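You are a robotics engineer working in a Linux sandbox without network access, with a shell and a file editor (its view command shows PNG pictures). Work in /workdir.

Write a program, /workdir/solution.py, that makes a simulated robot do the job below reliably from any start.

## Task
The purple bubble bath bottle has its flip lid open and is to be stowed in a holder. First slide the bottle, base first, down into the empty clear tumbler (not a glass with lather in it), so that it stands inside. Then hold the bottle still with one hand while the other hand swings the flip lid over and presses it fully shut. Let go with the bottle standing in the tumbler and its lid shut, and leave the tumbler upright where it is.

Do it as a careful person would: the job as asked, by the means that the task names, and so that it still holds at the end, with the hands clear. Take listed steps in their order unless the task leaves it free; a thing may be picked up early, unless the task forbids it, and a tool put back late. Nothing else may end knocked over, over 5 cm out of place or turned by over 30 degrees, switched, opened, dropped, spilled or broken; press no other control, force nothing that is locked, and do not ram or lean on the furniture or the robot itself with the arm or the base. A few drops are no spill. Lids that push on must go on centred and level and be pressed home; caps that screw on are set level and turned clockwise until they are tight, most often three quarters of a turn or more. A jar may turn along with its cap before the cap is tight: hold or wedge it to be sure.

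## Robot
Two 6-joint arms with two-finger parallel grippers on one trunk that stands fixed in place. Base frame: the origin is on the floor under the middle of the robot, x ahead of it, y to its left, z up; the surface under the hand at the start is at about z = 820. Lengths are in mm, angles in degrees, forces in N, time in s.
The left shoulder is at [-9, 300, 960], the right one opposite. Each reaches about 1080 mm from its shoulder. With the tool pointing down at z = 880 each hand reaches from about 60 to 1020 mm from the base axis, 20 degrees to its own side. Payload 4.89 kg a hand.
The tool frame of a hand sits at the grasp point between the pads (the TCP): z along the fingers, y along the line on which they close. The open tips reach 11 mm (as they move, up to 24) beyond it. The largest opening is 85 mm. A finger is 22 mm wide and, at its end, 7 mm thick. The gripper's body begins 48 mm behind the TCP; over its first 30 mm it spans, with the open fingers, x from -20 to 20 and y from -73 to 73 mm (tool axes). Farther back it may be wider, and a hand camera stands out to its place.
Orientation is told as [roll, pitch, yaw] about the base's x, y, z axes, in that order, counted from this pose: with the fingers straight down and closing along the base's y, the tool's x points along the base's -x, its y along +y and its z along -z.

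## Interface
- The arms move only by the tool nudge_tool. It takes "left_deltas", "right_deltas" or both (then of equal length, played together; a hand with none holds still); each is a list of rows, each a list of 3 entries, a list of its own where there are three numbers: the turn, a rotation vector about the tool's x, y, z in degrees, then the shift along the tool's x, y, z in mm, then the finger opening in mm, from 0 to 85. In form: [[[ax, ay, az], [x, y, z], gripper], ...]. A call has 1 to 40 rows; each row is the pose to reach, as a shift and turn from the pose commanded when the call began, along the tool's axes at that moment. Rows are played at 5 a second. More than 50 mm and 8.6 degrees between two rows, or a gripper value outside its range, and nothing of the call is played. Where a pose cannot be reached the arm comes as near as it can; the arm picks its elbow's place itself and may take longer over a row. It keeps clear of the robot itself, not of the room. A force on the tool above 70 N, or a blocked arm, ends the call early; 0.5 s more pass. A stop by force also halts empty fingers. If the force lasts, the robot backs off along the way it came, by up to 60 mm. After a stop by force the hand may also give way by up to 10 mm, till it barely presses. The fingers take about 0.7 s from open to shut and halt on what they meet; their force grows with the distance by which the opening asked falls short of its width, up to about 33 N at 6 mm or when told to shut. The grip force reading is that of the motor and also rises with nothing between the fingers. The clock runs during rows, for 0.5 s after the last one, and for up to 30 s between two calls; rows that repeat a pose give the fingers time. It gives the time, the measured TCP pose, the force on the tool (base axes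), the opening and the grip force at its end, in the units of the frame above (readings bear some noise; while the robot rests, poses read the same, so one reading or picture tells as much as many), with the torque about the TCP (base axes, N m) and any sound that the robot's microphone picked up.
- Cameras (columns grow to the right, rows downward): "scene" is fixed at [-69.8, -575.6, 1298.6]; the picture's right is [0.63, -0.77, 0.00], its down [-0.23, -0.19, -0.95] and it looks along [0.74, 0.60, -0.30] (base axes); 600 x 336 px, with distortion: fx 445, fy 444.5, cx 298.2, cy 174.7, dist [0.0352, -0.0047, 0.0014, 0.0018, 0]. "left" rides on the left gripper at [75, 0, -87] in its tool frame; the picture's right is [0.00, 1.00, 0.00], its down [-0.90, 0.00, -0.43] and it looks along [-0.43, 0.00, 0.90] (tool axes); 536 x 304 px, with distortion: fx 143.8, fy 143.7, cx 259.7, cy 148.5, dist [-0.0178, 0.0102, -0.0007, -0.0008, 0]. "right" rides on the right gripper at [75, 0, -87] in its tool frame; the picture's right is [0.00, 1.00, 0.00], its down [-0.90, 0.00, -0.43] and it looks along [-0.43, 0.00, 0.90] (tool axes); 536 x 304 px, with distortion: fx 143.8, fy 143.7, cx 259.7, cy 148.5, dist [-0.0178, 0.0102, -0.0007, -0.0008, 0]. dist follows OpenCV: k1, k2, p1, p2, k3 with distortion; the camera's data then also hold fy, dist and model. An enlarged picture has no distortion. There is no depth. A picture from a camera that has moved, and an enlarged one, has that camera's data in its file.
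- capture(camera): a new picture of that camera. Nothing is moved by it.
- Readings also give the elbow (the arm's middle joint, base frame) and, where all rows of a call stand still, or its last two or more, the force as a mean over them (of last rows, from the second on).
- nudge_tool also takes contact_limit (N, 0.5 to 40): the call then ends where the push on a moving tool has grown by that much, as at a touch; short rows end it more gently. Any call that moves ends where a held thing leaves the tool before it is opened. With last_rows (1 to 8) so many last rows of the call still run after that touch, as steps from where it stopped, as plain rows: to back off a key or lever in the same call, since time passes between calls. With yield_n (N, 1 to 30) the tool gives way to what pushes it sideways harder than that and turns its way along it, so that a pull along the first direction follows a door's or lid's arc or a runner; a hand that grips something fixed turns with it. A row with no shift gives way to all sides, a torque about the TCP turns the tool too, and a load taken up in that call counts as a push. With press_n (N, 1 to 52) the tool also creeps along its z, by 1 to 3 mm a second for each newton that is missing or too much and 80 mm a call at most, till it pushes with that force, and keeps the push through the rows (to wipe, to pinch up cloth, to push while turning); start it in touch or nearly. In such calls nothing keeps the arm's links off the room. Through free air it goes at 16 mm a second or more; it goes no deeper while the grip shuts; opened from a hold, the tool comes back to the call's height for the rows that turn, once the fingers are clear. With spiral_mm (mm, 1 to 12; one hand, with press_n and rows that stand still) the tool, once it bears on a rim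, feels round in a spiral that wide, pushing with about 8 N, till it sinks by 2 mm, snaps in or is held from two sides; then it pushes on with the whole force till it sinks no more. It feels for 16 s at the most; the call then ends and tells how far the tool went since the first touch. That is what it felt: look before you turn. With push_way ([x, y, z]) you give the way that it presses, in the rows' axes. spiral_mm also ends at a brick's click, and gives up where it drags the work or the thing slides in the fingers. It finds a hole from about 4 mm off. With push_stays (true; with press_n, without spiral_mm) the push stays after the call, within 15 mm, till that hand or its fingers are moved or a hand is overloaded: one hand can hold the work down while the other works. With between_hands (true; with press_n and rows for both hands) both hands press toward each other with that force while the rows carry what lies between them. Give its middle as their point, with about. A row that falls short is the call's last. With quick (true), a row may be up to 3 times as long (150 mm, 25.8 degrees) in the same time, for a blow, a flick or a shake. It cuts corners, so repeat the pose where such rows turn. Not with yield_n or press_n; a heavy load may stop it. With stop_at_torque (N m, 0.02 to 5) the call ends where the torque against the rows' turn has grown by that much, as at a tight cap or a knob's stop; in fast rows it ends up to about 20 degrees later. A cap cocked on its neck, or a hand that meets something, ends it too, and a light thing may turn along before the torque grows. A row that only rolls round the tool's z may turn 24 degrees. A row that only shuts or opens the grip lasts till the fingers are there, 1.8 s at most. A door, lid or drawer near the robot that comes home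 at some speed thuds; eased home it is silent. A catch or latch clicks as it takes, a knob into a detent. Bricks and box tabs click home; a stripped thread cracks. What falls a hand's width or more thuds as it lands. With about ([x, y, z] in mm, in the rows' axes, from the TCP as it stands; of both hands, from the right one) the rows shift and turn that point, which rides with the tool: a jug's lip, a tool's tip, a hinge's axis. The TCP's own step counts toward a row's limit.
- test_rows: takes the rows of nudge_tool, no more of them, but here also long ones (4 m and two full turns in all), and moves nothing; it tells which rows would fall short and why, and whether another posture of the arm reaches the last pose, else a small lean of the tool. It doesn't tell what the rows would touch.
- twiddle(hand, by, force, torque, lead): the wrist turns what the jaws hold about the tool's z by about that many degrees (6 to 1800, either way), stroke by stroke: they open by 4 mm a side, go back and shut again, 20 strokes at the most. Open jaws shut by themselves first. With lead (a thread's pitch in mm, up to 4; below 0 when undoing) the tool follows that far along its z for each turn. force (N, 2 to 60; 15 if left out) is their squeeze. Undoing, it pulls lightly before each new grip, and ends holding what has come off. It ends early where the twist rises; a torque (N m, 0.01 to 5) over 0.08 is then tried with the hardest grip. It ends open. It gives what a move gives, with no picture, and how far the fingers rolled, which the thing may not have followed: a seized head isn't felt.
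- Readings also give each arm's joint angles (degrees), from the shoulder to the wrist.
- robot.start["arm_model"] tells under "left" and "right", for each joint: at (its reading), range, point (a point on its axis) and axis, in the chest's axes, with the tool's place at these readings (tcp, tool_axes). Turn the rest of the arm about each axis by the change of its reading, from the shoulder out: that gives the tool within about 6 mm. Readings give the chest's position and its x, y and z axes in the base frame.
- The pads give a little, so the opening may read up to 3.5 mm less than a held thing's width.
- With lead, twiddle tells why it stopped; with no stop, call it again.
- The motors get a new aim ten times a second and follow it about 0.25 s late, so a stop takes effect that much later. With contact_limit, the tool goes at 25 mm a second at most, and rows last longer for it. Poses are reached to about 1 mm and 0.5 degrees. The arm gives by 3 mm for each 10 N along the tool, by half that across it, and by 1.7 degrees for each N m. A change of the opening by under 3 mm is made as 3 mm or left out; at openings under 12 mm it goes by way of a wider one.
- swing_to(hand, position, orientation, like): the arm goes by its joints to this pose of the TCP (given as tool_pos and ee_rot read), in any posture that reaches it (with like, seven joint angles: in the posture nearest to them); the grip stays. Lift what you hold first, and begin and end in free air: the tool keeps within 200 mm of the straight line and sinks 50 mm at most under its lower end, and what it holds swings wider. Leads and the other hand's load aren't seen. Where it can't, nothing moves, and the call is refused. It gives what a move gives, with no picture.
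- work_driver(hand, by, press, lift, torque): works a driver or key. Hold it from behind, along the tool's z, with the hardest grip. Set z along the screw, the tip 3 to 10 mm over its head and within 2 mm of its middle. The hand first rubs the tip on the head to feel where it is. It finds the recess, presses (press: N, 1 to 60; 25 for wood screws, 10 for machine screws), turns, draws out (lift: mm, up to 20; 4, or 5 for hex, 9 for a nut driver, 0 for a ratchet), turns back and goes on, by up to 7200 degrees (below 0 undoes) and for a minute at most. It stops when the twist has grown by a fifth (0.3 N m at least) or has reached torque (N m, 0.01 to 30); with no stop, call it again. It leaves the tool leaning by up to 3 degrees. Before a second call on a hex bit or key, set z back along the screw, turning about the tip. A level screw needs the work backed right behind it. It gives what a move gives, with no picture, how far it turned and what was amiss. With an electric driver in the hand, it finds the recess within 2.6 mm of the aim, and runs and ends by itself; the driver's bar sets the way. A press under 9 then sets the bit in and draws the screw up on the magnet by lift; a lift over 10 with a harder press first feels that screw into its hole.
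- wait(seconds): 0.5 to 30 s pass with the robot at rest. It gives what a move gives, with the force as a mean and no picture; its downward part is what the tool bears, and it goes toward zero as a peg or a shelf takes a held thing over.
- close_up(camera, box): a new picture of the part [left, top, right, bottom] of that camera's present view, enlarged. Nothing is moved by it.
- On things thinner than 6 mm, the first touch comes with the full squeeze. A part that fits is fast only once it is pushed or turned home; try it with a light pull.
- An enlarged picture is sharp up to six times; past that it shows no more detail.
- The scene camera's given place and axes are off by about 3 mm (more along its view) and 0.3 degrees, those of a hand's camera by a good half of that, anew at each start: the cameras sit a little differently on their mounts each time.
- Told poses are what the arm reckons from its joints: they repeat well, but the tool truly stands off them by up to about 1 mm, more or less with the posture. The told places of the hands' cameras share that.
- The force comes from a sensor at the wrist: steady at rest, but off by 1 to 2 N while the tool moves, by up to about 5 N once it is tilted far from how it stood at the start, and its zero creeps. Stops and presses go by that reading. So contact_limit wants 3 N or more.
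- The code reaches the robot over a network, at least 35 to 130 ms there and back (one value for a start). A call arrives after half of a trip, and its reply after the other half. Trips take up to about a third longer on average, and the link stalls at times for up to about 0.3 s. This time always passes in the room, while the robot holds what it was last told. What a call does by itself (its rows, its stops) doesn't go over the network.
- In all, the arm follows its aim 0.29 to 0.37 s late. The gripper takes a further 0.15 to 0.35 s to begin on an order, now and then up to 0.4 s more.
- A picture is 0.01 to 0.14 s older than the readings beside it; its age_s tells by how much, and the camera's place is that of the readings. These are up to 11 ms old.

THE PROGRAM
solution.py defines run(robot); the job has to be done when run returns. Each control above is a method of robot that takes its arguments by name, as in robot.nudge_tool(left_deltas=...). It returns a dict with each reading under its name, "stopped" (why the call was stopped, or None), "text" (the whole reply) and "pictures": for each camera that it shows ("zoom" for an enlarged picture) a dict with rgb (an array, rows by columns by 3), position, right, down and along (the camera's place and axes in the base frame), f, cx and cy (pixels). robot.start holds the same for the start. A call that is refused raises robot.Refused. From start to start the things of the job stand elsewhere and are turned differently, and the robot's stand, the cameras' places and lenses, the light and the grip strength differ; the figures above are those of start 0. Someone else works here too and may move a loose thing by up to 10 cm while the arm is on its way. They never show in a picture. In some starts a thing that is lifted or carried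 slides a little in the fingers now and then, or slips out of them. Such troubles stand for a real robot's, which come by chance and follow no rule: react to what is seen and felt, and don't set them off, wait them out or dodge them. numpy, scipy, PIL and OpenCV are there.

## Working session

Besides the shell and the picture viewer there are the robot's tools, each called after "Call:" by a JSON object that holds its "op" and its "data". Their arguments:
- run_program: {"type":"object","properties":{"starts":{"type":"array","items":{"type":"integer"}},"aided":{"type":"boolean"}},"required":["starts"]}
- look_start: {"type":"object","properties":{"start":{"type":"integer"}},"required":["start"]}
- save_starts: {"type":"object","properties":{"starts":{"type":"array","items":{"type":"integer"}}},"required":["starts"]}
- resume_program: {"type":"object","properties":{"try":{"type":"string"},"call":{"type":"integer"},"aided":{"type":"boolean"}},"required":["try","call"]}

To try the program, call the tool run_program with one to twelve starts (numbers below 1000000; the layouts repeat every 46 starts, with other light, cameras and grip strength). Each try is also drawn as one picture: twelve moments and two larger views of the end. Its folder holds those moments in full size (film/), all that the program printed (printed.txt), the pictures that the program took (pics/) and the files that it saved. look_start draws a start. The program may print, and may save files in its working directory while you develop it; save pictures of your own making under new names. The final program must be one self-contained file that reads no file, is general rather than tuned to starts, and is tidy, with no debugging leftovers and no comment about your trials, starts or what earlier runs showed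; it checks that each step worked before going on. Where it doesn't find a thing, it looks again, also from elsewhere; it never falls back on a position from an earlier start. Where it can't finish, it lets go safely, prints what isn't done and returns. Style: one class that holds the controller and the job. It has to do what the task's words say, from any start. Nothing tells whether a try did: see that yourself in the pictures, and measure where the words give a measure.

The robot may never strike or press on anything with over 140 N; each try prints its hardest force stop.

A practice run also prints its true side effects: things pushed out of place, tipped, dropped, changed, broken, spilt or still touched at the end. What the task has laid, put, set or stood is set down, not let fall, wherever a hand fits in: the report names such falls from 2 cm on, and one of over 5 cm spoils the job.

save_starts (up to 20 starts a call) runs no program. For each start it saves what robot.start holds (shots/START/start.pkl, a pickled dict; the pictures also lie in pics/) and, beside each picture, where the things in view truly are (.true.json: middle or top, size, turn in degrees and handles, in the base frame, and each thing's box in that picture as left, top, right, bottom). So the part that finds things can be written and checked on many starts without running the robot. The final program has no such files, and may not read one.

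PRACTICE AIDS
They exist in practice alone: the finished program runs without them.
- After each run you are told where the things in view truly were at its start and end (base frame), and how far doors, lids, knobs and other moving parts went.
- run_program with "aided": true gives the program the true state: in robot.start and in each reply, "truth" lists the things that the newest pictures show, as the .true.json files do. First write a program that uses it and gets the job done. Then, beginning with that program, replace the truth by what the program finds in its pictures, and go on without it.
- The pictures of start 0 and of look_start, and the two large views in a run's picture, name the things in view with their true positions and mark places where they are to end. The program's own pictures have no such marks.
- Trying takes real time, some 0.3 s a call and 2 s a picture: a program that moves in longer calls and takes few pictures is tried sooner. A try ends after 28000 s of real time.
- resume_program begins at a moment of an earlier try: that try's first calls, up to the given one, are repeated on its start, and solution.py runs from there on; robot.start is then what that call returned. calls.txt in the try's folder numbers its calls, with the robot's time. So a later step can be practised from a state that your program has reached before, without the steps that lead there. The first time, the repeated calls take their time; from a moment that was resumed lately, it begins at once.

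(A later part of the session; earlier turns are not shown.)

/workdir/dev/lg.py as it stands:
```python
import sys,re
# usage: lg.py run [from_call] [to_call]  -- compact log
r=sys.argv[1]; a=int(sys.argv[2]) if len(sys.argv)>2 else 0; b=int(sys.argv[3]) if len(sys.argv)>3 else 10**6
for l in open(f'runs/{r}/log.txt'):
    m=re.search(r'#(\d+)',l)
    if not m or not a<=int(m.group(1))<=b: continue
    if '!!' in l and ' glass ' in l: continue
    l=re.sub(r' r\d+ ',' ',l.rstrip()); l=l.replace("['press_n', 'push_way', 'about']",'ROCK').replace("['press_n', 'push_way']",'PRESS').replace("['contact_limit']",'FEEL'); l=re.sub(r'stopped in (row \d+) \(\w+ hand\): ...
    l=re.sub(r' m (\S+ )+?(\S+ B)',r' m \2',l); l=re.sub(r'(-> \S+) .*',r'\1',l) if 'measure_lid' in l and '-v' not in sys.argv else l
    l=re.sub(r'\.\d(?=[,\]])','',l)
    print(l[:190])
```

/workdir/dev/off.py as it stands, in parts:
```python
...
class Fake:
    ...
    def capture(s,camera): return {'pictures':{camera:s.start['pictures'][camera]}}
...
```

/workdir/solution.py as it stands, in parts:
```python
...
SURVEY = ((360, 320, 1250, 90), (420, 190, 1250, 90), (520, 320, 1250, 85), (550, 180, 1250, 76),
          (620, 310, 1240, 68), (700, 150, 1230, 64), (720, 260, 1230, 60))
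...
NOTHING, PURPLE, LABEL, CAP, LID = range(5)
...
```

View /tmp/v182.png

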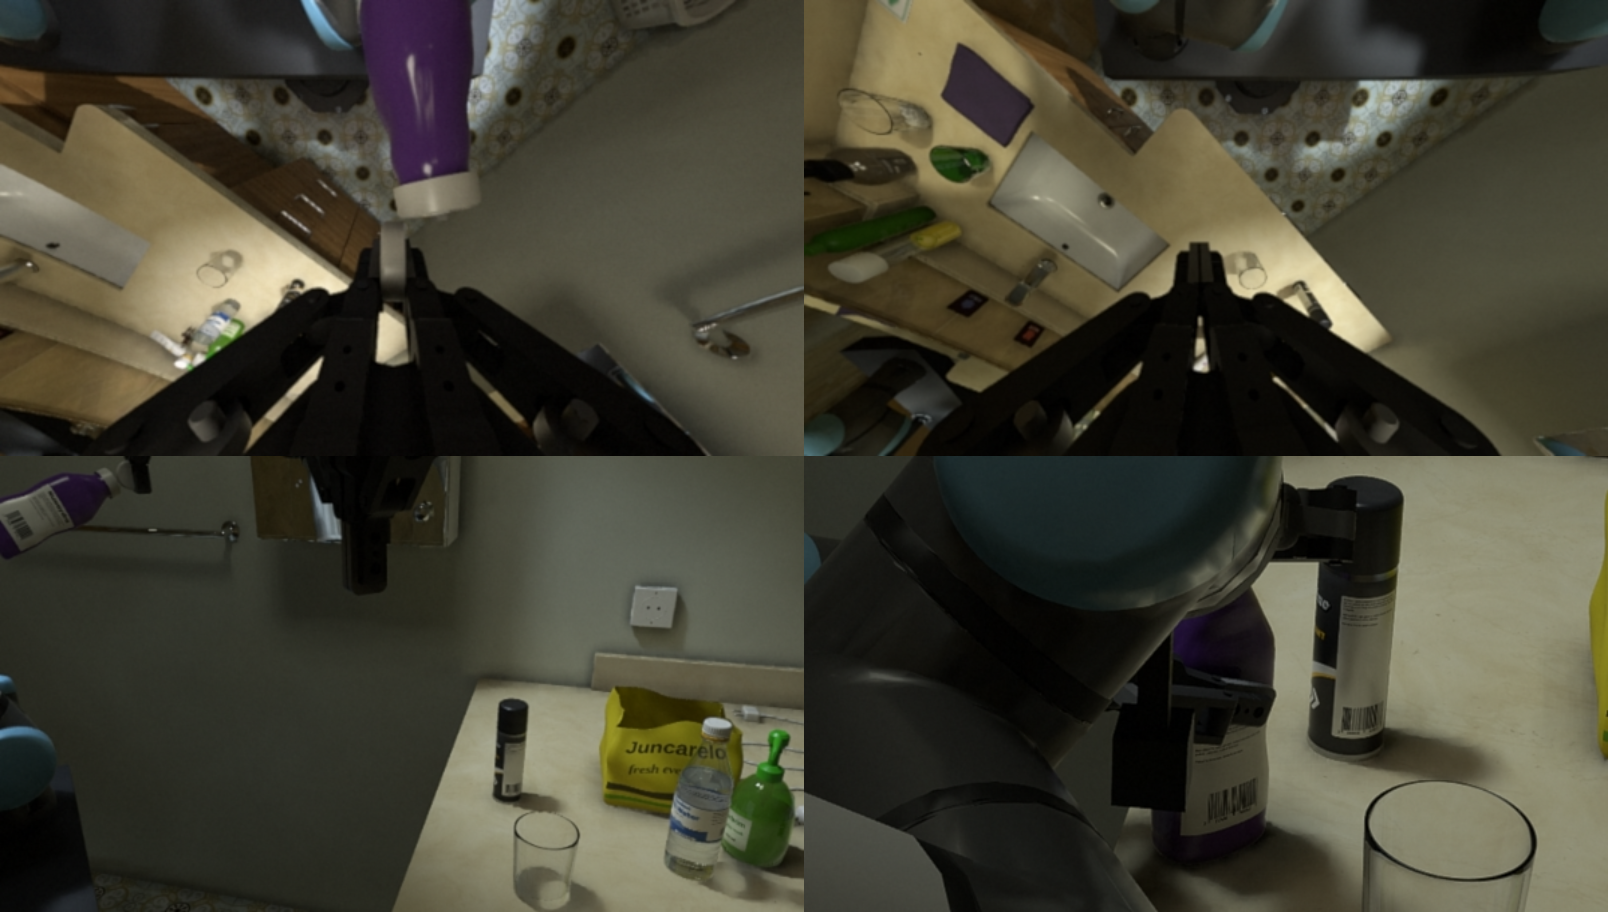

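```bash
cd /workdir
for r in 039_start179 039_start165 040_start140 040_start143 038_start43 035_start77 041_start166; do echo "== $r"; python - <<E
import re
L=[l.split() for l in open('runs/$r/calls.txt')]
s=''
for l in L:
    s+=(' %s:%s'%(l[0],l[1]) if l[3]=='nudge_tool' else {'capture':' c','close_up':' z'}.get(l[3],' ?'))
s=re.sub(r'( \d+:[\d.]+ c){5,}',' SURVEY',s)
print(s[:2600])
E
done
cat > dev/exp_peek.py <<'E'
import numpy as np
def show(r):
    for h in ('left','right'):
        print(h, r[h+'_tool_pos'], r[h+'_ee_rot'], 'F', r[h+'_force'], 'M', r[h+'_moment'], 'gap', r[h+'_finger_gap'], r[h+'_finger_force'])
    print('t', r['t'], r.get('stopped'), [l for l in r['text'].split('\n') if l.startswith('heard')])
    for t in r.get('truth', []):
        if 'bottle' in t['name']: print('   ', t['name'], t.get('centre'), t.get('tilt'), t.get('now'))
def run(robot):
    show(robot.start)
    for c in ('left','right','scene'):
        r = robot.capture(camera=c)
        for t in r.get('truth', []):
            if 'bubble' in t['name']: print('   ', c, t['name'], t.get('centre'), t.get('tilt'), t.get('now'))
    show(robot.wait(seconds=2))
    for c in ('left','right','scene'):
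        r = robot.capture(camera=c)
        for t in r.get('truth', []):
            if 'bubble' in t['name']: print('   ', c, t['name'], t.get('centre'), t.get('tilt'), t.get('now'))
E
cp dev/exp_peek.py solution.py
```

```text
== 039_start179
 c c c c c c 7:2.7 8:5.4 SURVEY 37:38.9 38:43.0 c 40:64.7 41:70.1 42:73.0 z z z 46:83.6 47:89.2 48:92.5 49:98.0 50:102.8 51:105.2 52:110.7 53:112.0 z z z 57:114.4 z z z 61:116.7 z z z 65:119.1 66:121.3 67:126.7 68:128.0 69:129.7 70:135.0 71:136.3 c c c SURVEY 103:167.9 104:172.0 c c c c SURVEY 137:226.9 138:231.0 c c c c SURVEY 171:285.1 172:289.2 c c c c SURVEY 205:340.5 206:344.6 c c c c SURVEY 239:398.6 240:402.8 c c c c SURVEY 273:453.1 274:457.3 c c c c SURVEY 307:509.1 308:513.2 c c c c SURVEY 341:565.2 342:569.3 c c c c SURVEY 375:620.8 376:624.9 c c c c SURVEY 409:675.8 410:679.9 c c c c SURVEY 443:732.1 444:736.2 c
== 039_start165
 c c c c c c 7:3.0 8:5.8 SURVEY 37:41.3 38:45.4 c 40:67.1 41:72.6 42:75.5 z z z 46:89.5 47:94.9 48:97.9 49:103.4 50:106.4 51:109.0 52:114.4 53:116.2 z z z 57:118.9 z z z 61:121.5 z z z 65:124.3 66:126.9 z z z 70:133.0 71:134.8 72:137.8 73:139.2 74:143.4 c c c SURVEY 106:176.7 107:180.9 c 109:214.2 110:219.6 111:221.0 z z z 115:235.9 116:241.3 117:242.7 118:247.3 119:249.8 120:255.3 121:257.6 z z z 125:259.6 z z z 129:262.2 z z z 133:265.0 134:266.8 135:272.1 136:274.3 137:279.3 138:281.4 139:283.8 140:286.4 141:289.0 142:294.4 143:296.5 144:299.1 145:301.9 146:304.9 z z z 150:307.1 z z z 154:309.7 z z z 158:312.5 159:315.1 z z z 163:317.6 164:320.2 165:321.9 166:323.7 167:329.1 168:331.4 c c c SURVEY 200:364.6 201:368.7 c 203:397.0 204:402.5 205:404.1 z z z 209:406.5 210:409.1 211:414.6 212:416.1 213:418.9 214:421.9 z z z 218:423.9 z z z 222:426.5 z z z 226:429.4 227:431.9 z z z 231:434.5 232:437.0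 233:442.9 234:446.8 235:451.1 z z z 239:453.8 z z z 243:455.8 z z z 247:460.2 z z z 251:465.5 252:470.1 253:474.6 z z z 257:481.0 258:482.6 259:485.0 z z z 263:488.3 264:490.6 265:493.4 266:496.9 267:498.7 268:501.2 269:506.6 270:508.6 z z z 274:515.3 z z z 278:518.2 279:520.5 280:522.4 281:525.2 282:527.2 283:531.6 z z z 287:535.5 288:537.9 z z z 292:542.6 293:544.8 294:549.4
== 040_start140
 c c c c c c 7:3.1 8:5.7 SURVEY 37:37.1 38:41.2 c 40:62.9 41:67.1 z z z 45:85.0 46:89.0 47:91.7 48:94.5 49:98.7 z z z 53:101.2 z z z 57:103.6 z z z 61:106.2 62:108.6 z z z 66:113.3 67:115.2 68:120.4 69:121.5 70:123.7 71:126.0 72:127.7 73:132.7 c c c 77:135.4 SURVEY 106:166.1 107:170.1 c 109:192.0 110:196.1 z z z 114:198.8 115:202.9 116:205.6 117:208.2 118:212.4 z z z 122:215.1 z z z 126:217.5 z z z 130:220.1 131:222.6 z z z 135:224.6 136:226.6 137:229.0 138:230.7 139:236.0 140:237.2 c c c SURVEY 172:268.0 173:272.1 c 175:300.4 176:304.6 z z z 180:315.7 181:320.2 182:322.9 183:325.5 184:329.7 z z z 188:332.0 z z z 192:334.4 z z z 196:337.0 197:339.5 z z z 201:341.4 202:345.5 203:355.5 204:359.6 z z z 208:361.9 z z z 212:366.1 z z z 216:371.1 217:375.5 218:380.0 z z z 222:383.3 223:385.6 z z z 227:387.9 228:392.0 229:393.6 230:396.1 231:398.7 232:401.3 z z z 236:403.9 z z z 240:406.2 z z z 244:408.9 245:411.4 z z z 249:414.1 250:415.8 251:417.6 252:420.2 253:422.1 254:424.5 z z z 258:427.7 259:430.0 z z z 263:432.9 264:435.0 265:440.2 266:441.5
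== 040_start143
 c c c c c c 7:3.0 8:5.7 SURVEY 37:41.1 38:45.2 c 40:65.0 41:70.4 42:71.7 z z z 46:82.3 47:84.8 48:87.3 49:91.5 z z z 53:94.1 z z z 57:96.6 z z z 61:99.2 62:102.2 63:106.4 64:108.0 65:113.3 66:116.2 c c c SURVEY 98:148.4 99:152.6 c 101:182.0 102:187.4 103:190.9 z z 106:196.8 107:200.3 108:205.9 109:209.0 110:211.7 111:217.1 112:220.4 z z 115:222.2 z z 118:224.6 z z 121:227.1 122:228.6 123:230.3 124:232.3 125:237.6 126:240.5 127:243.5 128:247.0 c c c SURVEY 160:278.8 161:282.9 c 163:317.4 164:322.9 165:326.4 z z 168:332.2 169:335.7 170:341.3 171:344.4 172:347.1 173:352.5 174:355.8 z z 177:357.6 z z 180:359.9 z z 183:362.5 184:365.0 z z z 188:367.6 189:373.0 190:375.9 191:381.3 192:382.9 193:384.6 194:386.3 195:388.8 c c c SURVEY 227:420.9 228:425.0 c 230:456.8 231:457.9 232:463.3 233:465.2 z z 236:468.0 237:473.3 238:474.6 239:479.6 240:482.3 241:487.7 242:489.4 z z 245:491.1 z z 248:493.5 z z 251:496.0 252:498.5 z z z 256:501.1 257:506.4 258:507.7 259:513.1 260:515.8 261:521.2 262:522.6 z z z 266:525.5 z z z 270:527.3 z z z 274:531.7 z z z 278:536.9 279:541.4 z z z 283:546.5 284:548.9 z z z 288:551.9 289:554.2 290:556.9 291:560.3 292:562.0 293:564.9 294:570.3 295:575.6 z z z 299:580.0 300:582.3 301:587.6 302:588.9 303:590.8 304:595.4 c c c 308:598.5 SURVEY 337:629.9 338:634.0 c 340:660.0 341:665.5 342:666.8 z z z 346:670.6 347:672.3 348:674.8 349:679.3 z z z 353:682.0 z z z 357:684.4 z z z 361:687.1 z z z 365:693.0 z z z 369:695.8 370:698.0 371:699.8 372:702.5 373:704.4 374:709.5 z z z 378:712.5 379:714.8 z z z 383:719.4 384:721.5 385:726.8 386:728.1
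== 038_start43
 c c c c c c 7:2.6 8:5.5 SURVEY 37:39.9 38:44.0 c 40:63.6 41:69.0 42:70.3 z z z 46:73.0 47:77.9 48:80.4 49:82.9 50:87.0 z z z 54:89.5 z z z 58:91.9 z z z 62:94.3 63:96.8 z z z 67:98.8 68:102.0 69:104.1 70:106.4 71:110.5 72:112.2 73:117.5 74:120.2 c c c 78:123.3 SURVEY 107:154.6 108:158.8 c 110:192.9 111:198.3 112:199.6 z z z 116:202.1 117:207.0 118:209.5 119:212.0 120:216.1 z z z 124:218.7 z z z 128:221.1 z z z 132:223.7 133:226.8 z z z 137:229.0 138:232.1 139:234.4 140:236.8 141:240.9 142:242.8 143:248.1 144:251.0 c c c 148:253.9 SURVEY 177:284.6 178:288.7 c 180:322.9 181:328.3 182:329.6 z z z 186:331.9 187:336.9 188:339.4 189:342.1 190:346.2 z z z 194:348.8 z z z 198:351.1 z z z 202:353.7 203:356.2 z z z 207:360.9 208:363.4 209:364.6 210:369.9 211:372.2 c c c SURVEY 243:403.7 244:407.8 c 246:437.5 247:442.9 248:444.6 z z 251:446.7 252:452.0 253:453.5 254:459.0 255:464.3 256:467.0 257:472.3 258:473.8 z z 261:475.3 z z 264:477.6 z z 267:479.9 268:482.4 z z z 272:484.7 273:490.0 274:491.3 275:496.7 276:500.9 277:505.1 z z z 281:507.6 z z z 285:509.3 z z z 289:513.4 z z z 293:518.5 294:523.0 z z z 298:527.9 299:530.4 z z z 303:533.3 304:535.6 305:538.3 306:541.2 307:543.0 308:545.7 309:549.8 z z z 313:553.3 z z z 317:556.1 318:558.4 319:560.4 320:563.1 321:565.0 322:567.6 z z z 326:571.3 327:573.6 z z z 331:578.2 332:580.5 333:584.7
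== 035_start77
 c c c c c c 7:3.6 8:6.1 SURVEY 37:40.9 38:45.0 c 40:70.6 41:76.0 42:77.7 z z z 46:92.4 47:97.7 48:99.1 49:101.8 50:104.4 51:109.8 52:111.3 z z z 56:114.2 z z z 60:116.9 z z z 64:119.8 65:122.3 z z z 69:127.0 70:129.7 71:132.1 72:134.4 73:135.7 74:141.1 75:142.7 76:144.4 77:149.6 c c c 81:152.5 SURVEY 110:185.7 111:189.8 c 113:214.7 114:220.1 115:221.8 z z z 119:234.3 120:239.6 121:241.0 122:243.7 123:246.5 124:252.0 125:253.9 z z z 129:256.6 z z z 133:259.3 z z z 137:262.2 138:264.7 z z z 142:267.1 143:272.4 144:274.2 145:278.6 146:279.9 147:285.1 c c c SURVEY 179:318.4 180:322.6 c 182:357.2 183:362.1 z z z 187:394.6 188:398.8 189:404.2 190:406.3 191:409.0 192:414.3 z z z 196:416.4 z z z 200:419.0 z z z 204:421.9 205:423.9 206:428.7 207:431.0 208:433.4 209:435.7 210:454.1 211:459.5 212:462.4 213:467.8 214:471.1 215:473.9 216:476.4 217:481.0 z z z 221:483.1 z z z 225:485.8 z z z 229:488.5 230:491.0 z z z 234:493.9 235:498.1 236:505.1 237:509.7 238:514.1 z z z 242:517.0 z z z 246:519.0 z z z 250:523.6 z z z 254:529.0 255:533.5 256:538.0 z z z 260:544.2 z z z 264:547.5 265:549.5 266:551.2 267:553.9 268:555.8 269:560.2 z z z 273:564.2 274:566.6 z z z 278:571.7 279:573.7 280:577.8
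== 041_start166Traceback (most recent call last):
  File "<stdin>", line 2, in <module>
FileNotFoundError: [Errno 2] No such file or directory: 'runs/041_start166/calls.txt'
```

Call:
{"op": "resume_program", "data": {"try": "042_start182", "call": 62, "aided": true}}

```text
start 182: the program ran to its end; ended at 129 s after 7 calls; force stops 0; side effects: shower gel lid is still touched; picture: runs/043_start182/film.png
truly, at the start (base frame, mm): bubble bath bottle middle [640.0, -18.0, 908.0], turned 180.0 degrees; spare tumbler middle [665.0, -174.0, 866.0], turned 34.0 degrees; bubble bath bottle flip lid middle [640.0, -47.0, 1014.0], turned to 110.0 degrees (shut 0.0, open 150.0)
truly, at the end (base frame, mm): bubble bath bottle middle [625.0, -11.0, 914.0], turned 180.0 degrees; spare tumbler middle [665.0, -174.0, 866.0], turned 34.0 degrees; bubble bath bottle flip lid middle [629.0, -16.0, 1025.0], turned to 101.1 degrees (shut 0.0, open 150.0); lid middle [771.0, 21.0, 964.0], turned -135.0 degrees; deodorant can middle [771.0, 21.0, 897.0], turned -135.0 degrees; white lid middle [870.0, -240.0, 1030.0], turned -105.0 degrees; water bottle middle [870.0, -240.0, 926.0], turned -105.0 degrees; paper bag middle [1003.0, -88.0, 881.0]; dish soap pump middle [970.0, -264.0, 991.0], slid to -0.0 (shut 0.0, open 15.0)
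truly, parts that move: bubble bath bottle flip lid turns from 0 (shut) to 150 (open) degrees: 110 at the start, 93.2 to 110 on the way, 101.1 at the end; wall cabinet mirror door turns from 0 (shut) to 105 (open) degrees: 0 at the start, 0 to 0 on the way, 0 at the end; dish soap pump slides from 0 (shut) to 15 (open) mm: -0 at the start, -0 to -0 on the way, -0 at the end; top right drawer slides from 0 (shut) to 380 (open) mm: 0 at the start, 0 to 0 on the way, 0 at the end
left [632.9, -15.3, 1035.3] [-0.9, -68.1, 0.3] F [-1.1, 0.9, -3.2] M [-0.06, -0.09, -0.15] gap 9.1 30.3
right [514.8, -167.0, 1096.6] [-0.2, -60.8, 50.0] F [-1.5, 3.4, 5.9] M [-0.75, 0.3, -0.57] gap 0.0 23.2
t 126.2 stopped in row 9 (left hand): the held thing left the tool; the commanded pose is now the measured one []
    bubble bath bottle [625.0, 2.0, 915.0] 4 None
    bubble bath bottle flip lid [629.0, -16.0, 1025.0] None 93.2
    water bottle [870.0, -240.0, 926.0] 0 None
    left bubble bath bottle [625.0, -2.0, 915.0] 7 None
    left bubble bath bottle flip lid [629.0, -16.0, 1025.0] None 95.9
    right bubble bath bottle [625.0, -22.0, 915.0] 19 None
    right bubble bath bottle flip lid [629.0, -16.0, 1025.0] None 108.1
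    scene bubble bath bottle [625.0, -18.0, 914.0] 16 None
    scene bubble bath bottle flip lid [629.0, -16.0, 1025.0] None 105.6
left [633.1, -15.4, 1034.8] [-1.0, -68.2, 0.4] F [-1.7, 0.3, -3.8] M [-0.06, -0.2, -0.1] gap 9.1 30.3
right [514.8, -167.1, 1096.6] [-0.3, -60.8, 50.0] F [-1.7, 3.2, 5.8] M [-0.74, 0.28, -0.57] gap 0.0 22.7
t 129.2 None []
    bubble bath bottle [625.0, -11.0, 914.0] 12 None
    bubble bath bottle flip lid [629.0, -16.0, 1025.0] None 101.1
    water bottle [870.0, -240.0, 926.0] 0 None
    left bubble bath bottle [625.0, -11.0, 914.0] 12 None
    left bubble bath bottle flip lid [629.0, -16.0, 1025.0] None 101.1
    right bubble bath bottle [625.0, -11.0, 914.0] 12 None
    right bubble bath bottle flip lid [629.0, -16.0, 1025.0] None 101.1
    scene bubble bath bottle [625.0, -11.0, 914.0] 12 None
    scene bubble bath bottle flip lid [629.0, -16.0, 1025.0] None 101.1
```

Call:
{"op": "resume_program", "data": {"try": "039_start179", "call": 66, "aided": true}}

```text
start 179: the program ran to its end; ended at 124 s after 7 calls; force stops 0; side effects: shower gel on the floor; picture: runs/044_start179/film.png
truly, at the start (base frame, mm): bubble bath bottle middle [420.0, 570.0, 908.0], turned 100.0 degrees; spare tumbler middle [476.0, 89.0, 866.0], turned -60.0 degrees; bubble bath bottle flip lid middle [391.0, 564.0, 1014.0], turned to 110.0 degrees (shut 0.0, open 150.0); white lid middle [685.0, 495.0, 1030.0], turned -60.0 degrees; lid middle [430.0, 709.0, 964.0], turned -90.0 degrees; deodorant can middle [430.0, 709.0, 897.0], turned -90.0 degrees; water bottle middle [685.0, 495.0, 926.0], turned -60.0 degrees; dish soap pump middle [773.0, 549.0, 991.0], slid to -0.0 (shut 0.0, open 15.0)
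truly, at the end (base frame, mm): spare tumbler middle [476.0, 89.0, 866.0], turned -60.0 degrees; lid middle [430.0, 709.0, 964.0], turned -90.0 degrees; deodorant can middle [430.0, 709.0, 897.0], turned -90.0 degrees; white lid middle [685.0, 495.0, 1030.0], turned -60.0 degrees; water bottle middle [685.0, 495.0, 926.0], turned -60.0 degrees; paper bag middle [672.0, 697.0, 881.0]; dish soap pump middle [773.0, 549.0, 991.0], slid to -0.0 (shut 0.0, open 15.0); dish soap bottle middle [775.0, 555.0, 889.0], turned -70.0 degrees; top right drawer middle [531.0, 470.0, 664.0], slid to -0.0 (shut 0.0, open 380.0)
truly, parts that move: bubble bath bottle flip lid turns from 0 (shut) to 150 (open) degrees: 110 at the start, 0 to 110 on the way, -0 at the end; dish soap pump slides from 0 (shut) to 15 (open) mm: -0 at the start, -0 to -0 on the way, -0 at the end; foam soap pump slides from 0 (shut) to 15 (open) mm: -0 at the start, -0 to -0 on the way, -0 at the end; top right drawer slides from 0 (shut) to 380 (open) mm: 0 at the start, 0 to 0 on the way, -0 at the end; top left drawer slides from 0 (shut) to 380 (open) mm: 0 at the start, 0 to 0 on the way, 0 at the end
left [419.9, 567.3, 1036.9] [-0.2, -54.9, 101.6] F [-1.5, 0.9, -1.2] M [0.07, -0.07, -0.14] gap 0.0 15.3
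right [290.9, 215.9, 1181.9] [-0.2, -60.8, 70.4] F [1.4, 1.0, 1.9] M [-0.26, 0.18, 0.12] gap 0.0 17.6
t 121.3 stopped in row 9 (left hand): the held thing left the tool; the commanded pose is now the measured one []
    bubble bath bottle [375.0, 593.0, 910.0] 10 None
    bubble bath bottle flip lid [345.0, 618.0, 1014.0] None 85.7
    water bottle [685.0, 495.0, 926.0] 0 None
    dish soap bottle [775.0, 555.0, 889.0] 0 None
    left bubble bath bottle [375.0, 592.0, 910.0] 10 None
    left bubble bath bottle flip lid [344.0, 615.0, 1014.0] None 85.7
    right bubble bath bottle [373.0, 587.0, 909.0] 8 None
    right bubble bath bottle flip lid [339.0, 604.0, 1014.0] None 85.7
    scene bubble bath bottle [371.0, 580.0, 909.0] 8 None
    scene bubble bath bottle flip lid [335.0, 588.0, 1014.0] None 85.7
left [419.9, 567.4, 1037.2] [-0.3, -55.0, 101.6] F [-1.5, 0.6, -1.8] M [0.17, -0.05, -0.16] gap 0.0 15.4
right [290.9, 215.9, 1181.9] [-0.2, -60.8, 70.4] F [1.0, 1.1, 1.5] M [-0.22, 0.15, 0.08] gap 0.0 18.6
t 124.0 None ['heard: click, thud']
    bubble bath bottle [-159.0, 772.0, 25.0] 90 None
    bubble bath bottle flip lid [-232.0, 829.0, 24.0] None 0.0
    water bottle [685.0, 495.0, 926.0] 0 None
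    dish soap bottle [775.0, 555.0, 889.0] 0 None
    left bubble bath bottle [-165.0, 772.0, 23.0] 89 None
    left bubble bath bottle flip lid [-237.0, 830.0, 24.0] None -0.0
    right bubble bath bottle [-166.0, 773.0, 22.0] 89 None
    right bubble bath bottle flip lid [-238.0, 832.0, 23.0] None -0.0
```

Call:
{"op": "resume_program", "data": {"try": "040_start143", "call": 62, "aided": true}}

```text
start 143: the program ran to its end; ended at 105 s after 7 calls; force stops 0; side effects: shower gel lid is still touched; picture: runs/045_start143/film.png
truly, at the start (base frame, mm): bubble bath bottle middle [372.0, 472.0, 908.0], turned -45.0 degrees; spare tumbler middle [354.0, 284.0, 866.0], turned -100.0 degrees; bubble bath bottle flip lid middle [393.0, 493.0, 1014.0], turned to 110.0 degrees (shut 0.0, open 150.0); lid middle [395.0, 750.0, 964.0], turned -90.0 degrees; white lid middle [685.0, 495.0, 1030.0], turned -60.0 degrees; deodorant can middle [395.0, 750.0, 897.0], turned -90.0 degrees; water bottle middle [685.0, 495.0, 926.0], turned -60.0 degrees; dish soap pump middle [773.0, 549.0, 991.0], slid to -0.0 (shut 0.0, open 15.0)
truly, at the end (base frame, mm): bubble bath bottle middle [377.0, 465.0, 909.0], turned -47.0 degrees; spare tumbler middle [354.0, 284.0, 866.0], turned -100.0 degrees; bubble bath bottle flip lid middle [380.0, 469.0, 1020.0], turned to 103.3 degrees (shut 0.0, open 150.0); lid middle [395.0, 750.0, 964.0], turned -90.0 degrees; deodorant can middle [395.0, 750.0, 897.0], turned -90.0 degrees; water bottle middle [685.0, 495.0, 926.0], turned -60.0 degrees; top right drawer middle [531.0, 470.0, 664.0], slid to 0.0 (shut 0.0, open 380.0); paper bag middle [672.0, 697.0, 881.0]; dish soap bottle middle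 [775.0, 555.0, 889.0], turned -70.0 degrees
truly, parts that move: bubble bath bottle flip lid turns from 0 (shut) to 150 (open) degrees: 110 at the start, 103.3 to 110 on the way, 103.3 at the end; dish soap pump slides from 0 (shut) to 15 (open) mm: -0 at the start, -0 to -0 on the way, -0 at the end; foam soap pump slides from 0 (shut) to 15 (open) mm: -0 at the start, -0 to -0 on the way, -0 at the end; top right drawer slides from 0 (shut) to 380 (open) mm: 0 at the start, 0 to 0 on the way, 0 at the end
left [283.4, 346.8, 1136.6] [0.3, -47.9, 53.8] F [-0.8, 0.3, -1.6] M [0.18, -0.13, -0.19] gap 0.0 20.6
right [378.8, 470.2, 1036.9] [0.5, -68.1, 133.6] F [2.5, -0.8, -2.5] M [0.27, 0.4, 0.1] gap 9.2 33.7
t 102.2 stopped in row 9 (right hand): the held thing left the tool; the commanded pose is now the measured one []
    bubble bath bottle [377.0, 465.0, 909.0] 12 None
    bubble bath bottle flip lid [380.0, 469.0, 1020.0] None 103.4
    water bottle [685.0, 495.0, 926.0] 0 None
    dish soap bottle [775.0, 555.0, 889.0] 0 None
    left bubble bath bottle [377.0, 465.0, 909.0] 12 None
    left bubble bath bottle flip lid [380.0, 469.0, 1020.0] None 103.4
    right bubble bath bottle [377.0, 465.0, 909.0] 12 None
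    right bubble bath bottle flip lid [380.0, 469.0, 1020.0] None 103.4
    scene bubble bath bottle [377.0, 465.0, 909.0] 12 None
    scene bubble bath bottle flip lid [380.0, 469.0, 1020.0] None 103.4
left [283.4, 346.8, 1136.6] [0.3, -47.9, 53.8] F [-1.0, 0.0, -1.7] M [0.22, -0.16, -0.18] gap 0.0 19.7
right [378.8, 470.2, 1036.9] [0.5, -68.1, 133.6] F [2.4, -0.5, -2.0] M [0.24, 0.35, 0.11] gap 9.2 34.0
t 105.1 None []
    bubble bath bottle [377.0, 465.0, 909.0] 12 None
    bubble bath bottle flip lid [380.0, 469.0, 1020.0] None 103.3
    water bottle [685.0, 495.0, 926.0] 0 None
    dish soap bottle [775.0, 555.0, 889.0] 0 None
    left bubble bath bottle [377.0, 465.0, 909.0] 12 None
    left bubble bath bottle flip lid [380.0, 469.0, 1020.0] None 103.3
    right bubble bath bottle [377.0, 465.0, 909.0] 12 None
    right bubble bath bottle flip lid [380.0, 469.0, 1020.0] None 103.3
    scene bubble bath bottle [377.0, 465.0, 909.0] 12 None
    scene bubble bath bottle flip lid [380.0, 469.0, 1020.0] None 103.3
```

Call:
{"op": "resume_program", "data": {"try": "039_start165", "call": 70, "aided": true}}

```text
start 165: the program ran to its end; ended at 136 s after 7 calls; force stops 0; side effects: shower gel is still touched; picture: runs/046_start165/film.png
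truly, at the start (base frame, mm): bubble bath bottle middle [526.0, 555.0, 908.0], turned 75.0 degrees; spare tumbler middle [481.0, 150.0, 866.0], turned -152.0 degrees; bubble bath bottle flip lid middle [497.0, 563.0, 1014.0], turned to 110.0 degrees (shut 0.0, open 150.0); white lid middle [685.0, 495.0, 1030.0], turned -60.0 degrees; lid middle [430.0, 638.0, 964.0], turned -90.0 degrees; deodorant can middle [430.0, 638.0, 897.0], turned -90.0 degrees; dish soap pump middle [773.0, 549.0, 991.0], slid to -0.0 (shut 0.0, open 15.0); water bottle middle [685.0, 495.0, 926.0], turned -60.0 degrees; paper bag middle [672.0, 697.0, 881.0]; dish soap bottle middle [775.0, 555.0, 889.0], turned -70.0 degrees; face cloth middle [677.0, 694.0, 833.0], its own corners [[618.0, 756.0, 825.0], [614.0, 747.0, 830.0], [599.0, 737.0, 832.0], [620.0, 756.0, 840.0]], 28% lying open
truly, at the end (base frame, mm): bubble bath bottle middle [525.0, 556.0, 1017.0], turned 75.0 degrees; spare tumbler middle [481.0, 150.0, 866.0], turned -152.0 degrees; bubble bath bottle flip lid middle [495.0, 564.0, 1123.0], turned to 110.1 degrees (shut 0.0, open 150.0); lid middle [430.0, 638.0, 964.0], turned -90.0 degrees; white lid middle [685.0, 495.0, 1030.0], turned -60.0 degrees; deodorant can middle [430.0, 638.0, 897.0], turned -90.0 degrees; water bottle middle [685.0, 495.0, 926.0], turned -60.0 degrees; dish soap pump middle [773.0, 549.0, 991.0], slid to -0.0 (shut 0.0, open 15.0); paper bag middle [672.0, 697.0, 881.0]; dish soap bottle middle [775.0, 555.0, 889.0], turned -70.0 degrees; top right drawer middle [531.0, 470.0, 664.0], slid to 0.0 (shut 0.0, open 380.0); brown hair clip wing middle [907.0, 463.0, 838.0], turned to -0.0 degrees (shut 0.0, open 50.0)
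truly, parts that move: bubble bath bottle flip lid turns from 0 (shut) to 150 (open) degrees: 110 at the start, 110 to 110.1 on the way, 110.1 at the end; dish soap pump slides from 0 (shut) to 15 (open) mm: -0 at the start, -0 to -0 on the way, -0 at the end; tap lever turns from 0 (shut) to 25 (open) degrees: -0 at the start, -0 to -0 on the way, -0 at the end; top right drawer slides from 0 (shut) to 380 (open) mm: 0 at the start, 0 to 0 on the way, 0 at the end; brown hair clip wing turns from 0 (shut) to 50 (open) degrees: -0 at the start, -0 to -0 on the way, -0 at the end; top left drawer slides from 0 (shut) to 380 (open) mm: 0 at the start, 0 to 0 on the way, 0 at the end
left [523.9, 552.6, 1035.8] [0.1, -55.0, 74.7] F [3.7, 1.5, -2.2] M [-0.22, 0.28, 0.53] gap 40.8 42.3
right [411.3, -277.8, 1275.5] [5.1, -6.6, 12.4] F [0.7, 0.0, -0.5] M [-0.02, 0.08, 0.01] gap 0.0 31.8
t 133.0 None []
    bubble bath bottle [525.0, 556.0, 1017.0] 1 None
    bubble bath bottle flip lid [495.0, 564.0, 1123.0] None 110.1
    water bottle [685.0, 495.0, 926.0] 0 None
    dish soap bottle [775.0, 555.0, 889.0] 0 None
    left bubble bath bottle [525.0, 556.0, 1017.0] 1 None
    left bubble bath bottle flip lid [495.0, 564.0, 1123.0] None 110.1
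    right bubble bath bottle [525.0, 556.0, 1017.0] 1 None
    right bubble bath bottle flip lid [495.0, 564.0, 1123.0] None 110.1
    scene bubble bath bottle [525.0, 556.0, 1017.0] 1 None
    scene bubble bath bottle flip lid [495.0, 564.0, 1123.0] None 110.1
left [523.8, 552.6, 1035.8] [0.1, -55.0, 74.7] F [3.5, 1.4, -1.9] M [-0.23, 0.27, 0.5] gap 40.8 42.3
right [411.3, -277.7, 1275.6] [5.1, -6.6, 12.4] F [0.7, -0.3, -0.5] M [0.03, 0.08, 0.01] gap 0.0 30.6
t 135.9 None []
    bubble bath bottle [525.0, 556.0, 1017.0] 1 None
    bubble bath bottle flip lid [495.0, 564.0, 1123.0] None 110.1
    water bottle [685.0, 495.0, 926.0] 0 None
    dish soap bottle [775.0, 555.0, 889.0] 0 None
    left bubble bath bottle [525.0, 556.0, 1017.0] 1 None
    left bubble bath bottle flip lid [495.0, 564.0, 1123.0] None 110.1
    right bubble bath bottle [525.0, 556.0, 1017.0] 1 None
    right bubble bath bottle flip lid [495.0, 564.0, 1123.0] None 110.1
    scene bubble bath bottle [525.0, 556.0, 1017.0] 1 None
    scene bubble bath bottle flip lid [495.0, 564.0, 1123.0] None 110.1
```

```bash
cd /workdir; python dev/lg.py 035_start77 130 150; cat runs/041_start166/printed.txt; cat runs/038_start43/printed.txt
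```

```text
#132 t257 check_bottle m 0.60 B [922, 271, 819] yaw -52 tilt 0.4 err [2, 0, -0] 1 ttilt 0 Terr [-1, -0] lid 50/50
#136 t259 check_bottle m 0.62 B [922, 271, 819] yaw -52 tilt 0.4 err [2, 0, -0] 1 ttilt 0 Terr [-1, -0] lid 50/50
#137 t262 close_on B [922, 271, 819] yaw -52 tilt 0.4 err [2, 0, -0] 1 ttilt 0 Terr [-1, -0] lid 50/50 grip [-0, -4, 107] gap 66.5
#141 t265 check_held m 0.61 B [922, 272, 929] yaw -52 tilt 0.4 err [1, 1, 0] 1 ttilt 0 Terr [-1, -0] lid 50/50 grip [0, -4, 107] gap 66.5
     #145 left [] [795, 99, 1080] F [2, -0, 1] gap 0.0 stopped in row 12 (left hand): the held thing left the tool; the commanded  ['heard: thud']
#145 t279 attempt Terr [-1, -0] lid 50/47
#147 t285 clear_hands Terr [-1, -0] lid 50/47
Setback: the bottle has slid too far in the fingers.
Setback: the bottle has slipped out of the hand.
Setback: the bottle has slid too far in the fingers.
Setback: the bottle has slid too far in the fingers.
Setback: the bottle has slipped out of the hand.
Done: the bottle stands in the tumbler with its lid shut.
```

```bash
cd /workdir; cat > dev/exp_peek.py <<'E'
import numpy as np
def show(r):
    for h in ('left','right'):
        if r[h+'_tool_pos'][2] < 1200 or r[h+'_finger_gap'] > 1: print(h, r[h+'_tool_pos'], r[h+'_ee_rot'], 'F', r[h+'_force'], 'gap', r[h+'_finger_gap'], r[h+'_finger_force'])
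    print('t', r['t'], (r.get('stopped') or '')[:60], [l for l in r['text'].split('\n') if l.startswith('heard')])
    print([(t.get('centre'), t.get('tilt'), t.get('now')) for t in r.get('truth', []) if 'bubble' in t['name']])
def run(robot):
    show(robot.start)
    show(robot.wait(seconds=2))
E
cp dev/exp_peek.py solution.py
```

```text
(no output)
```

Call:
{"op": "resume_program", "data": {"try": "039_start165", "call": 72, "aided": true}}

```text
start 165: the program ran to its end; ended at 144 s after 1 calls; force stops 0; side effects: shower gel is still touched; picture: runs/047_start165/film.png
truly, at the start (base frame, mm): bubble bath bottle middle [526.0, 555.0, 908.0], turned 75.0 degrees; spare tumbler middle [481.0, 150.0, 866.0], turned -152.0 degrees; bubble bath bottle flip lid middle [497.0, 563.0, 1014.0], turned to 110.0 degrees (shut 0.0, open 150.0); white lid middle [685.0, 495.0, 1030.0], turned -60.0 degrees; lid middle [430.0, 638.0, 964.0], turned -90.0 degrees; deodorant can middle [430.0, 638.0, 897.0], turned -90.0 degrees; dish soap pump middle [773.0, 549.0, 991.0], slid to -0.0 (shut 0.0, open 15.0); water bottle middle [685.0, 495.0, 926.0], turned -60.0 degrees; paper bag middle [672.0, 697.0, 881.0]; dish soap bottle middle [775.0, 555.0, 889.0], turned -70.0 degrees; face cloth middle [677.0, 694.0, 833.0], its own corners [[618.0, 756.0, 825.0], [614.0, 747.0, 830.0], [599.0, 737.0, 832.0], [620.0, 756.0, 840.0]], 28% lying open
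truly, at the end (base frame, mm): bubble bath bottle middle [507.0, 213.0, 1063.0], turned 3.0 degrees; spare tumbler middle [481.0, 150.0, 866.0], turned -152.0 degrees; bubble bath bottle flip lid middle [498.0, 242.0, 1170.0], turned to 110.1 degrees (shut 0.0, open 150.0); white lid middle [685.0, 495.0, 1030.0], turned -60.0 degrees; water bottle middle [685.0, 495.0, 926.0], turned -60.0 degrees; dish soap pump middle [773.0, 549.0, 991.0], slid to -0.0 (shut 0.0, open 15.0); lid middle [430.0, 638.0, 964.0], turned -90.0 degrees
truly, parts that move: bubble bath bottle flip lid turns from 0 (shut) to 150 (open) degrees: 110 at the start, 110 to 110.1 on the way, 110.1 at the end; dish soap pump slides from 0 (shut) to 15 (open) mm: -0 at the start, -0 to -0 on the way, -0 at the end; hair dryer switch slides from 0 (shut) to 22 (open) mm: -0 at the start, -0 to -0 on the way, -0 at the end
left [510.8, 213.1, 1080.9] [1.4, -55.0, 1.6] F [3.0, 1.7, -1.9] gap 40.8 42.5
t 141.1  []
[([507.0, 213.0, 1063.0], 4, None), ([498.0, 242.0, 1170.0], None, 110.1)]
left [510.9, 213.2, 1080.9] [1.5, -55.0, 1.6] F [3.1, 1.9, -2.0] gap 40.8 42.4
t 143.7  []
[([507.0, 213.0, 1063.0], 4, None), ([498.0, 242.0, 1170.0], None, 110.1)]
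```

Call:
{"op": "resume_program", "data": {"try": "039_start165", "call": 164, "aided": true}}

```text
start 165: the program ran to its end; ended at 325 s after 1 calls; force stops 0; side effects: none; picture: runs/048_start165/film.png
truly, at the start (base frame, mm): bubble bath bottle middle [526.0, 555.0, 908.0], turned 75.0 degrees; spare tumbler middle [481.0, 150.0, 866.0], turned -152.0 degrees; bubble bath bottle flip lid middle [497.0, 563.0, 1014.0], turned to 110.0 degrees (shut 0.0, open 150.0); white lid middle [685.0, 495.0, 1030.0], turned -60.0 degrees; lid middle [430.0, 638.0, 964.0], turned -90.0 degrees; deodorant can middle [430.0, 638.0, 897.0], turned -90.0 degrees; dish soap pump middle [773.0, 549.0, 991.0], slid to -0.0 (shut 0.0, open 15.0); water bottle middle [685.0, 495.0, 926.0], turned -60.0 degrees; paper bag middle [672.0, 697.0, 881.0]; dish soap bottle middle [775.0, 555.0, 889.0], turned -70.0 degrees; face cloth middle [677.0, 694.0, 833.0], its own corners [[618.0, 756.0, 825.0], [614.0, 747.0, 830.0], [599.0, 737.0, 832.0], [620.0, 756.0, 840.0]], 28% lying open
truly, at the end (base frame, mm): bubble bath bottle middle [575.0, 625.0, 845.0], turned -39.0 degrees; spare tumbler middle [481.0, 150.0, 866.0], turned -152.0 degrees; bubble bath bottle flip lid middle [636.0, 702.0, 849.0], turned to 17.6 degrees (shut 0.0, open 150.0); water bottle middle [685.0, 495.0, 926.0], turned -60.0 degrees; white lid middle [685.0, 495.0, 1030.0], turned -60.0 degrees; lid middle [430.0, 638.0, 964.0], turned -90.0 degrees; deodorant can middle [430.0, 638.0, 897.0], turned -90.0 degrees; dish soap pump middle [773.0, 549.0, 991.0], slid to -0.0 (shut 0.0, open 15.0); dish soap bottle middle [775.0, 555.0, 889.0], turned -70.0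 degrees; paper bag middle [705.0, 717.0, 872.0]
truly, parts that move: bubble bath bottle flip lid turns from 0 (shut) to 150 (open) degrees: 110 at the start, 17.6 to 110.1 on the way, 17.6 at the end; dish soap pump slides from 0 (shut) to 15 (open) mm: -0 at the start, -0 to -0 on the way, -0 at the end; hair dryer switch slides from 0 (shut) to 22 (open) mm: -0 at the start, -0 to -0 on the way, -0 at the end
right [461.1, 354.0, 951.5] [3.4, 23.0, -42.9] F [-0.3, 0.3, -1.2] gap 0.0 35.4
t 322.6  []
[([575.0, 625.0, 845.0], 87, None), ([636.0, 702.0, 849.0], None, 17.6)]
right [461.1, 354.0, 951.4] [3.4, 23.0, -42.9] F [-0.1, 0.2, -1.4] gap 0.0 34.6
t 325.2  []
[([575.0, 625.0, 845.0], 87, None), ([636.0, 702.0, 849.0], None, 17.6)]
```

Call:
{"op": "resume_program", "data": {"try": "040_start140", "call": 136, "aided": true}}

```text
start 140: the program ran to its end; ended at 229 s after 1 calls; force stops 0; side effects: none; picture: runs/049_start140/film.png
truly, at the start (base frame, mm): bubble bath bottle middle [759.0, -57.0, 908.0], turned 3.0 degrees; spare tumbler middle [508.0, -223.0, 866.0], turned -145.0 degrees; bubble bath bottle flip lid middle [757.0, -27.0, 1014.0], turned to 110.0 degrees (shut 0.0, open 150.0); lid middle [742.0, 64.0, 964.0], turned -135.0 degrees; white lid middle [870.0, -170.0, 1030.0], turned -105.0 degrees
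truly, at the end (base frame, mm): bubble bath bottle middle [754.0, -42.0, 908.0], turned -18.0 degrees; spare tumbler middle [508.0, -223.0, 866.0], turned -145.0 degrees; bubble bath bottle flip lid middle [756.0, -37.0, 1010.0], turned to 32.4 degrees (shut 0.0, open 150.0); lid middle [742.0, 64.0, 964.0], turned -135.0 degrees; white lid middle [870.0, -170.0, 1030.0], turned -105.0 degrees; deodorant can middle [742.0, 64.0, 897.0], turned -135.0 degrees; water bottle middle [870.0, -170.0, 926.0], turned -105.0 degrees; dish soap pump middle [970.0, -194.0, 991.0], slid to -0.0 (shut 0.0, open 15.0); paper bag middle [1003.0, -18.0, 881.0]; dish soap bottle middle [976.0, -191.0, 889.0], turned -115.0 degrees; top right drawer middle [743.0, -78.0, 664.0], slid to 0.0 (shut 0.0, open 380.0); brown hair clip wing middle [1004.0, -349.0, 838.0], turned to -0.0 degrees (shut 0.0, open 50.0); hair clip middle [1023.0, -363.0, 846.0], turned -127.0 degrees
truly, parts that move: bubble bath bottle flip lid turns from 0 (shut) to 150 (open) degrees: 110 at the start, 32.4 to 110 on the way, 32.4 at the end; wall cabinet mirror door turns from 0 (shut) to 105 (open) degrees: 0 at the start, 0 to 0 on the way, 0 at the end; dish soap pump slides from 0 (shut) to 15 (open) mm: -0 at the start, -0 to -0 on the way, -0 at the end; top right drawer slides from 0 (shut) to 380 (open) mm: 0 at the start, 0 to 0 on the way, 0 at the end; brown hair clip wing turns from 0 (shut) to 50 (open) degrees: -0 at the start, -0 to -0 on the way, -0 at the end; hair dryer switch slides from 0 (shut) to 22 (open) mm: -0 at the start, -0 to -0 on the way, -0 at the end
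left [757.4, -60.1, 1035.8] [-0.3, -67.9, -7.7] F [0.9, -2.0, -0.3] gap 0.0 19.8
right [523.1, -256.5, 1179.7] [7.5, -35.7, 20.5] F [0.3, 1.7, 1.6] gap 0.0 32.8
t 226.6 stopped in row 7 (left hand): the held thing left the tool;  []
[([754.0, -42.0, 908.0], 0, None), ([756.0, -37.0, 1010.0], None, 32.4)]
left [757.3, -60.1, 1035.9] [-0.3, -67.9, -7.7] F [0.6, -1.9, 0.4] gap 0.0 22.3
right [523.0, -256.4, 1179.8] [7.6, -35.7, 20.5] F [0.5, 1.9, 2.0] gap 0.0 32.0
t 229.2  []
[([754.0, -42.0, 908.0], 0, None), ([756.0, -37.0, 1010.0], None, 32.4)]
```

Call:
{"op": "resume_program", "data": {"try": "040_start143", "call": 122, "aided": true}}

```text
start 143: the program ran to its end; ended at 233 s after 1 calls; force stops 0; side effects: shower gel on the floor; picture: runs/050_start143/film.png
truly, at the start (base frame, mm): bubble bath bottle middle [372.0, 472.0, 908.0], turned -45.0 degrees; spare tumbler middle [354.0, 284.0, 866.0], turned -100.0 degrees; bubble bath bottle flip lid middle [393.0, 493.0, 1014.0], turned to 110.0 degrees (shut 0.0, open 150.0); lid middle [395.0, 750.0, 964.0], turned -90.0 degrees; white lid middle [685.0, 495.0, 1030.0], turned -60.0 degrees; deodorant can middle [395.0, 750.0, 897.0], turned -90.0 degrees; water bottle middle [685.0, 495.0, 926.0], turned -60.0 degrees; dish soap pump middle [773.0, 549.0, 991.0], slid to -0.0 (shut 0.0, open 15.0)
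truly, at the end (base frame, mm): bubble bath bottle middle [440.0, 89.0, 22.0], turned 53.0 degrees; spare tumbler middle [354.0, 284.0, 866.0], turned -100.0 degrees; bubble bath bottle flip lid middle [514.0, 33.0, 23.0], turned to 0.0 degrees (shut 0.0, open 150.0); lid middle [395.0, 750.0, 964.0], turned -90.0 degrees; deodorant can middle [395.0, 750.0, 897.0], turned -90.0 degrees; white lid middle [685.0, 495.0, 1030.0], turned -60.0 degrees; water bottle middle [685.0, 495.0, 926.0], turned -60.0 degrees; paper bag middle [672.0, 697.0, 881.0]; dish soap pump middle [773.0, 549.0, 991.0], slid to -0.0 (shut 0.0, open 15.0); dish soap bottle middle [775.0, 555.0, 889.0], turned -70.0 degrees; top right drawer middle [531.0, 470.0, 664.0], slid to 0.0 (shut 0.0, open 380.0); top left drawer middle [531.0, 910.0, 664.0], slid to 0.0 (shut 0.0, open 380.0)
truly, parts that move: bubble bath bottle flip lid turns from 0 (shut) to 150 (open) degrees: 110 at the start, 0 to 119.1 on the way, 0 at the end; dish soap pump slides from 0 (shut) to 15 (open) mm: -0 at the start, -0 to -0 on the way, -0 at the end; top right drawer slides from 0 (shut) to 380 (open) mm: 0 at the start, 0 to 0 on the way, 0 at the end; top left drawer slides from 0 (shut) to 380 (open) mm: 0 at the start, 0 to 0 on the way, 0 at the end; middle right drawer slides from 0 (shut) to 380 (open) mm: 0 at the start, 0 to 0 on the way, 0 at the end
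left [444.9, 632.3, 957.0] [-0.1, 22.2, 34.2] F [-0.5, -0.5, 1.4] gap 0.0 21.7
right [479.6, 438.7, 1009.2] [-0.3, -61.4, 100.5] F [1.9, -2.4, -1.7] gap 0.0 19.3
t 230.6  []
[([440.0, 89.0, 22.0], 89, None), ([514.0, 33.0, 23.0], None, 0.0)]
left [444.9, 632.4, 956.9] [-0.1, 22.2, 34.2] F [-0.2, -0.4, 1.3] gap 0.0 21.3
right [479.6, 438.7, 1009.2] [-0.3, -61.4, 100.5] F [2.0, -2.3, -1.5] gap 0.0 19.1
t 233.1  []
[([440.0, 89.0, 22.0], 89, None), ([514.0, 33.0, 23.0], None, 0.0)]
```

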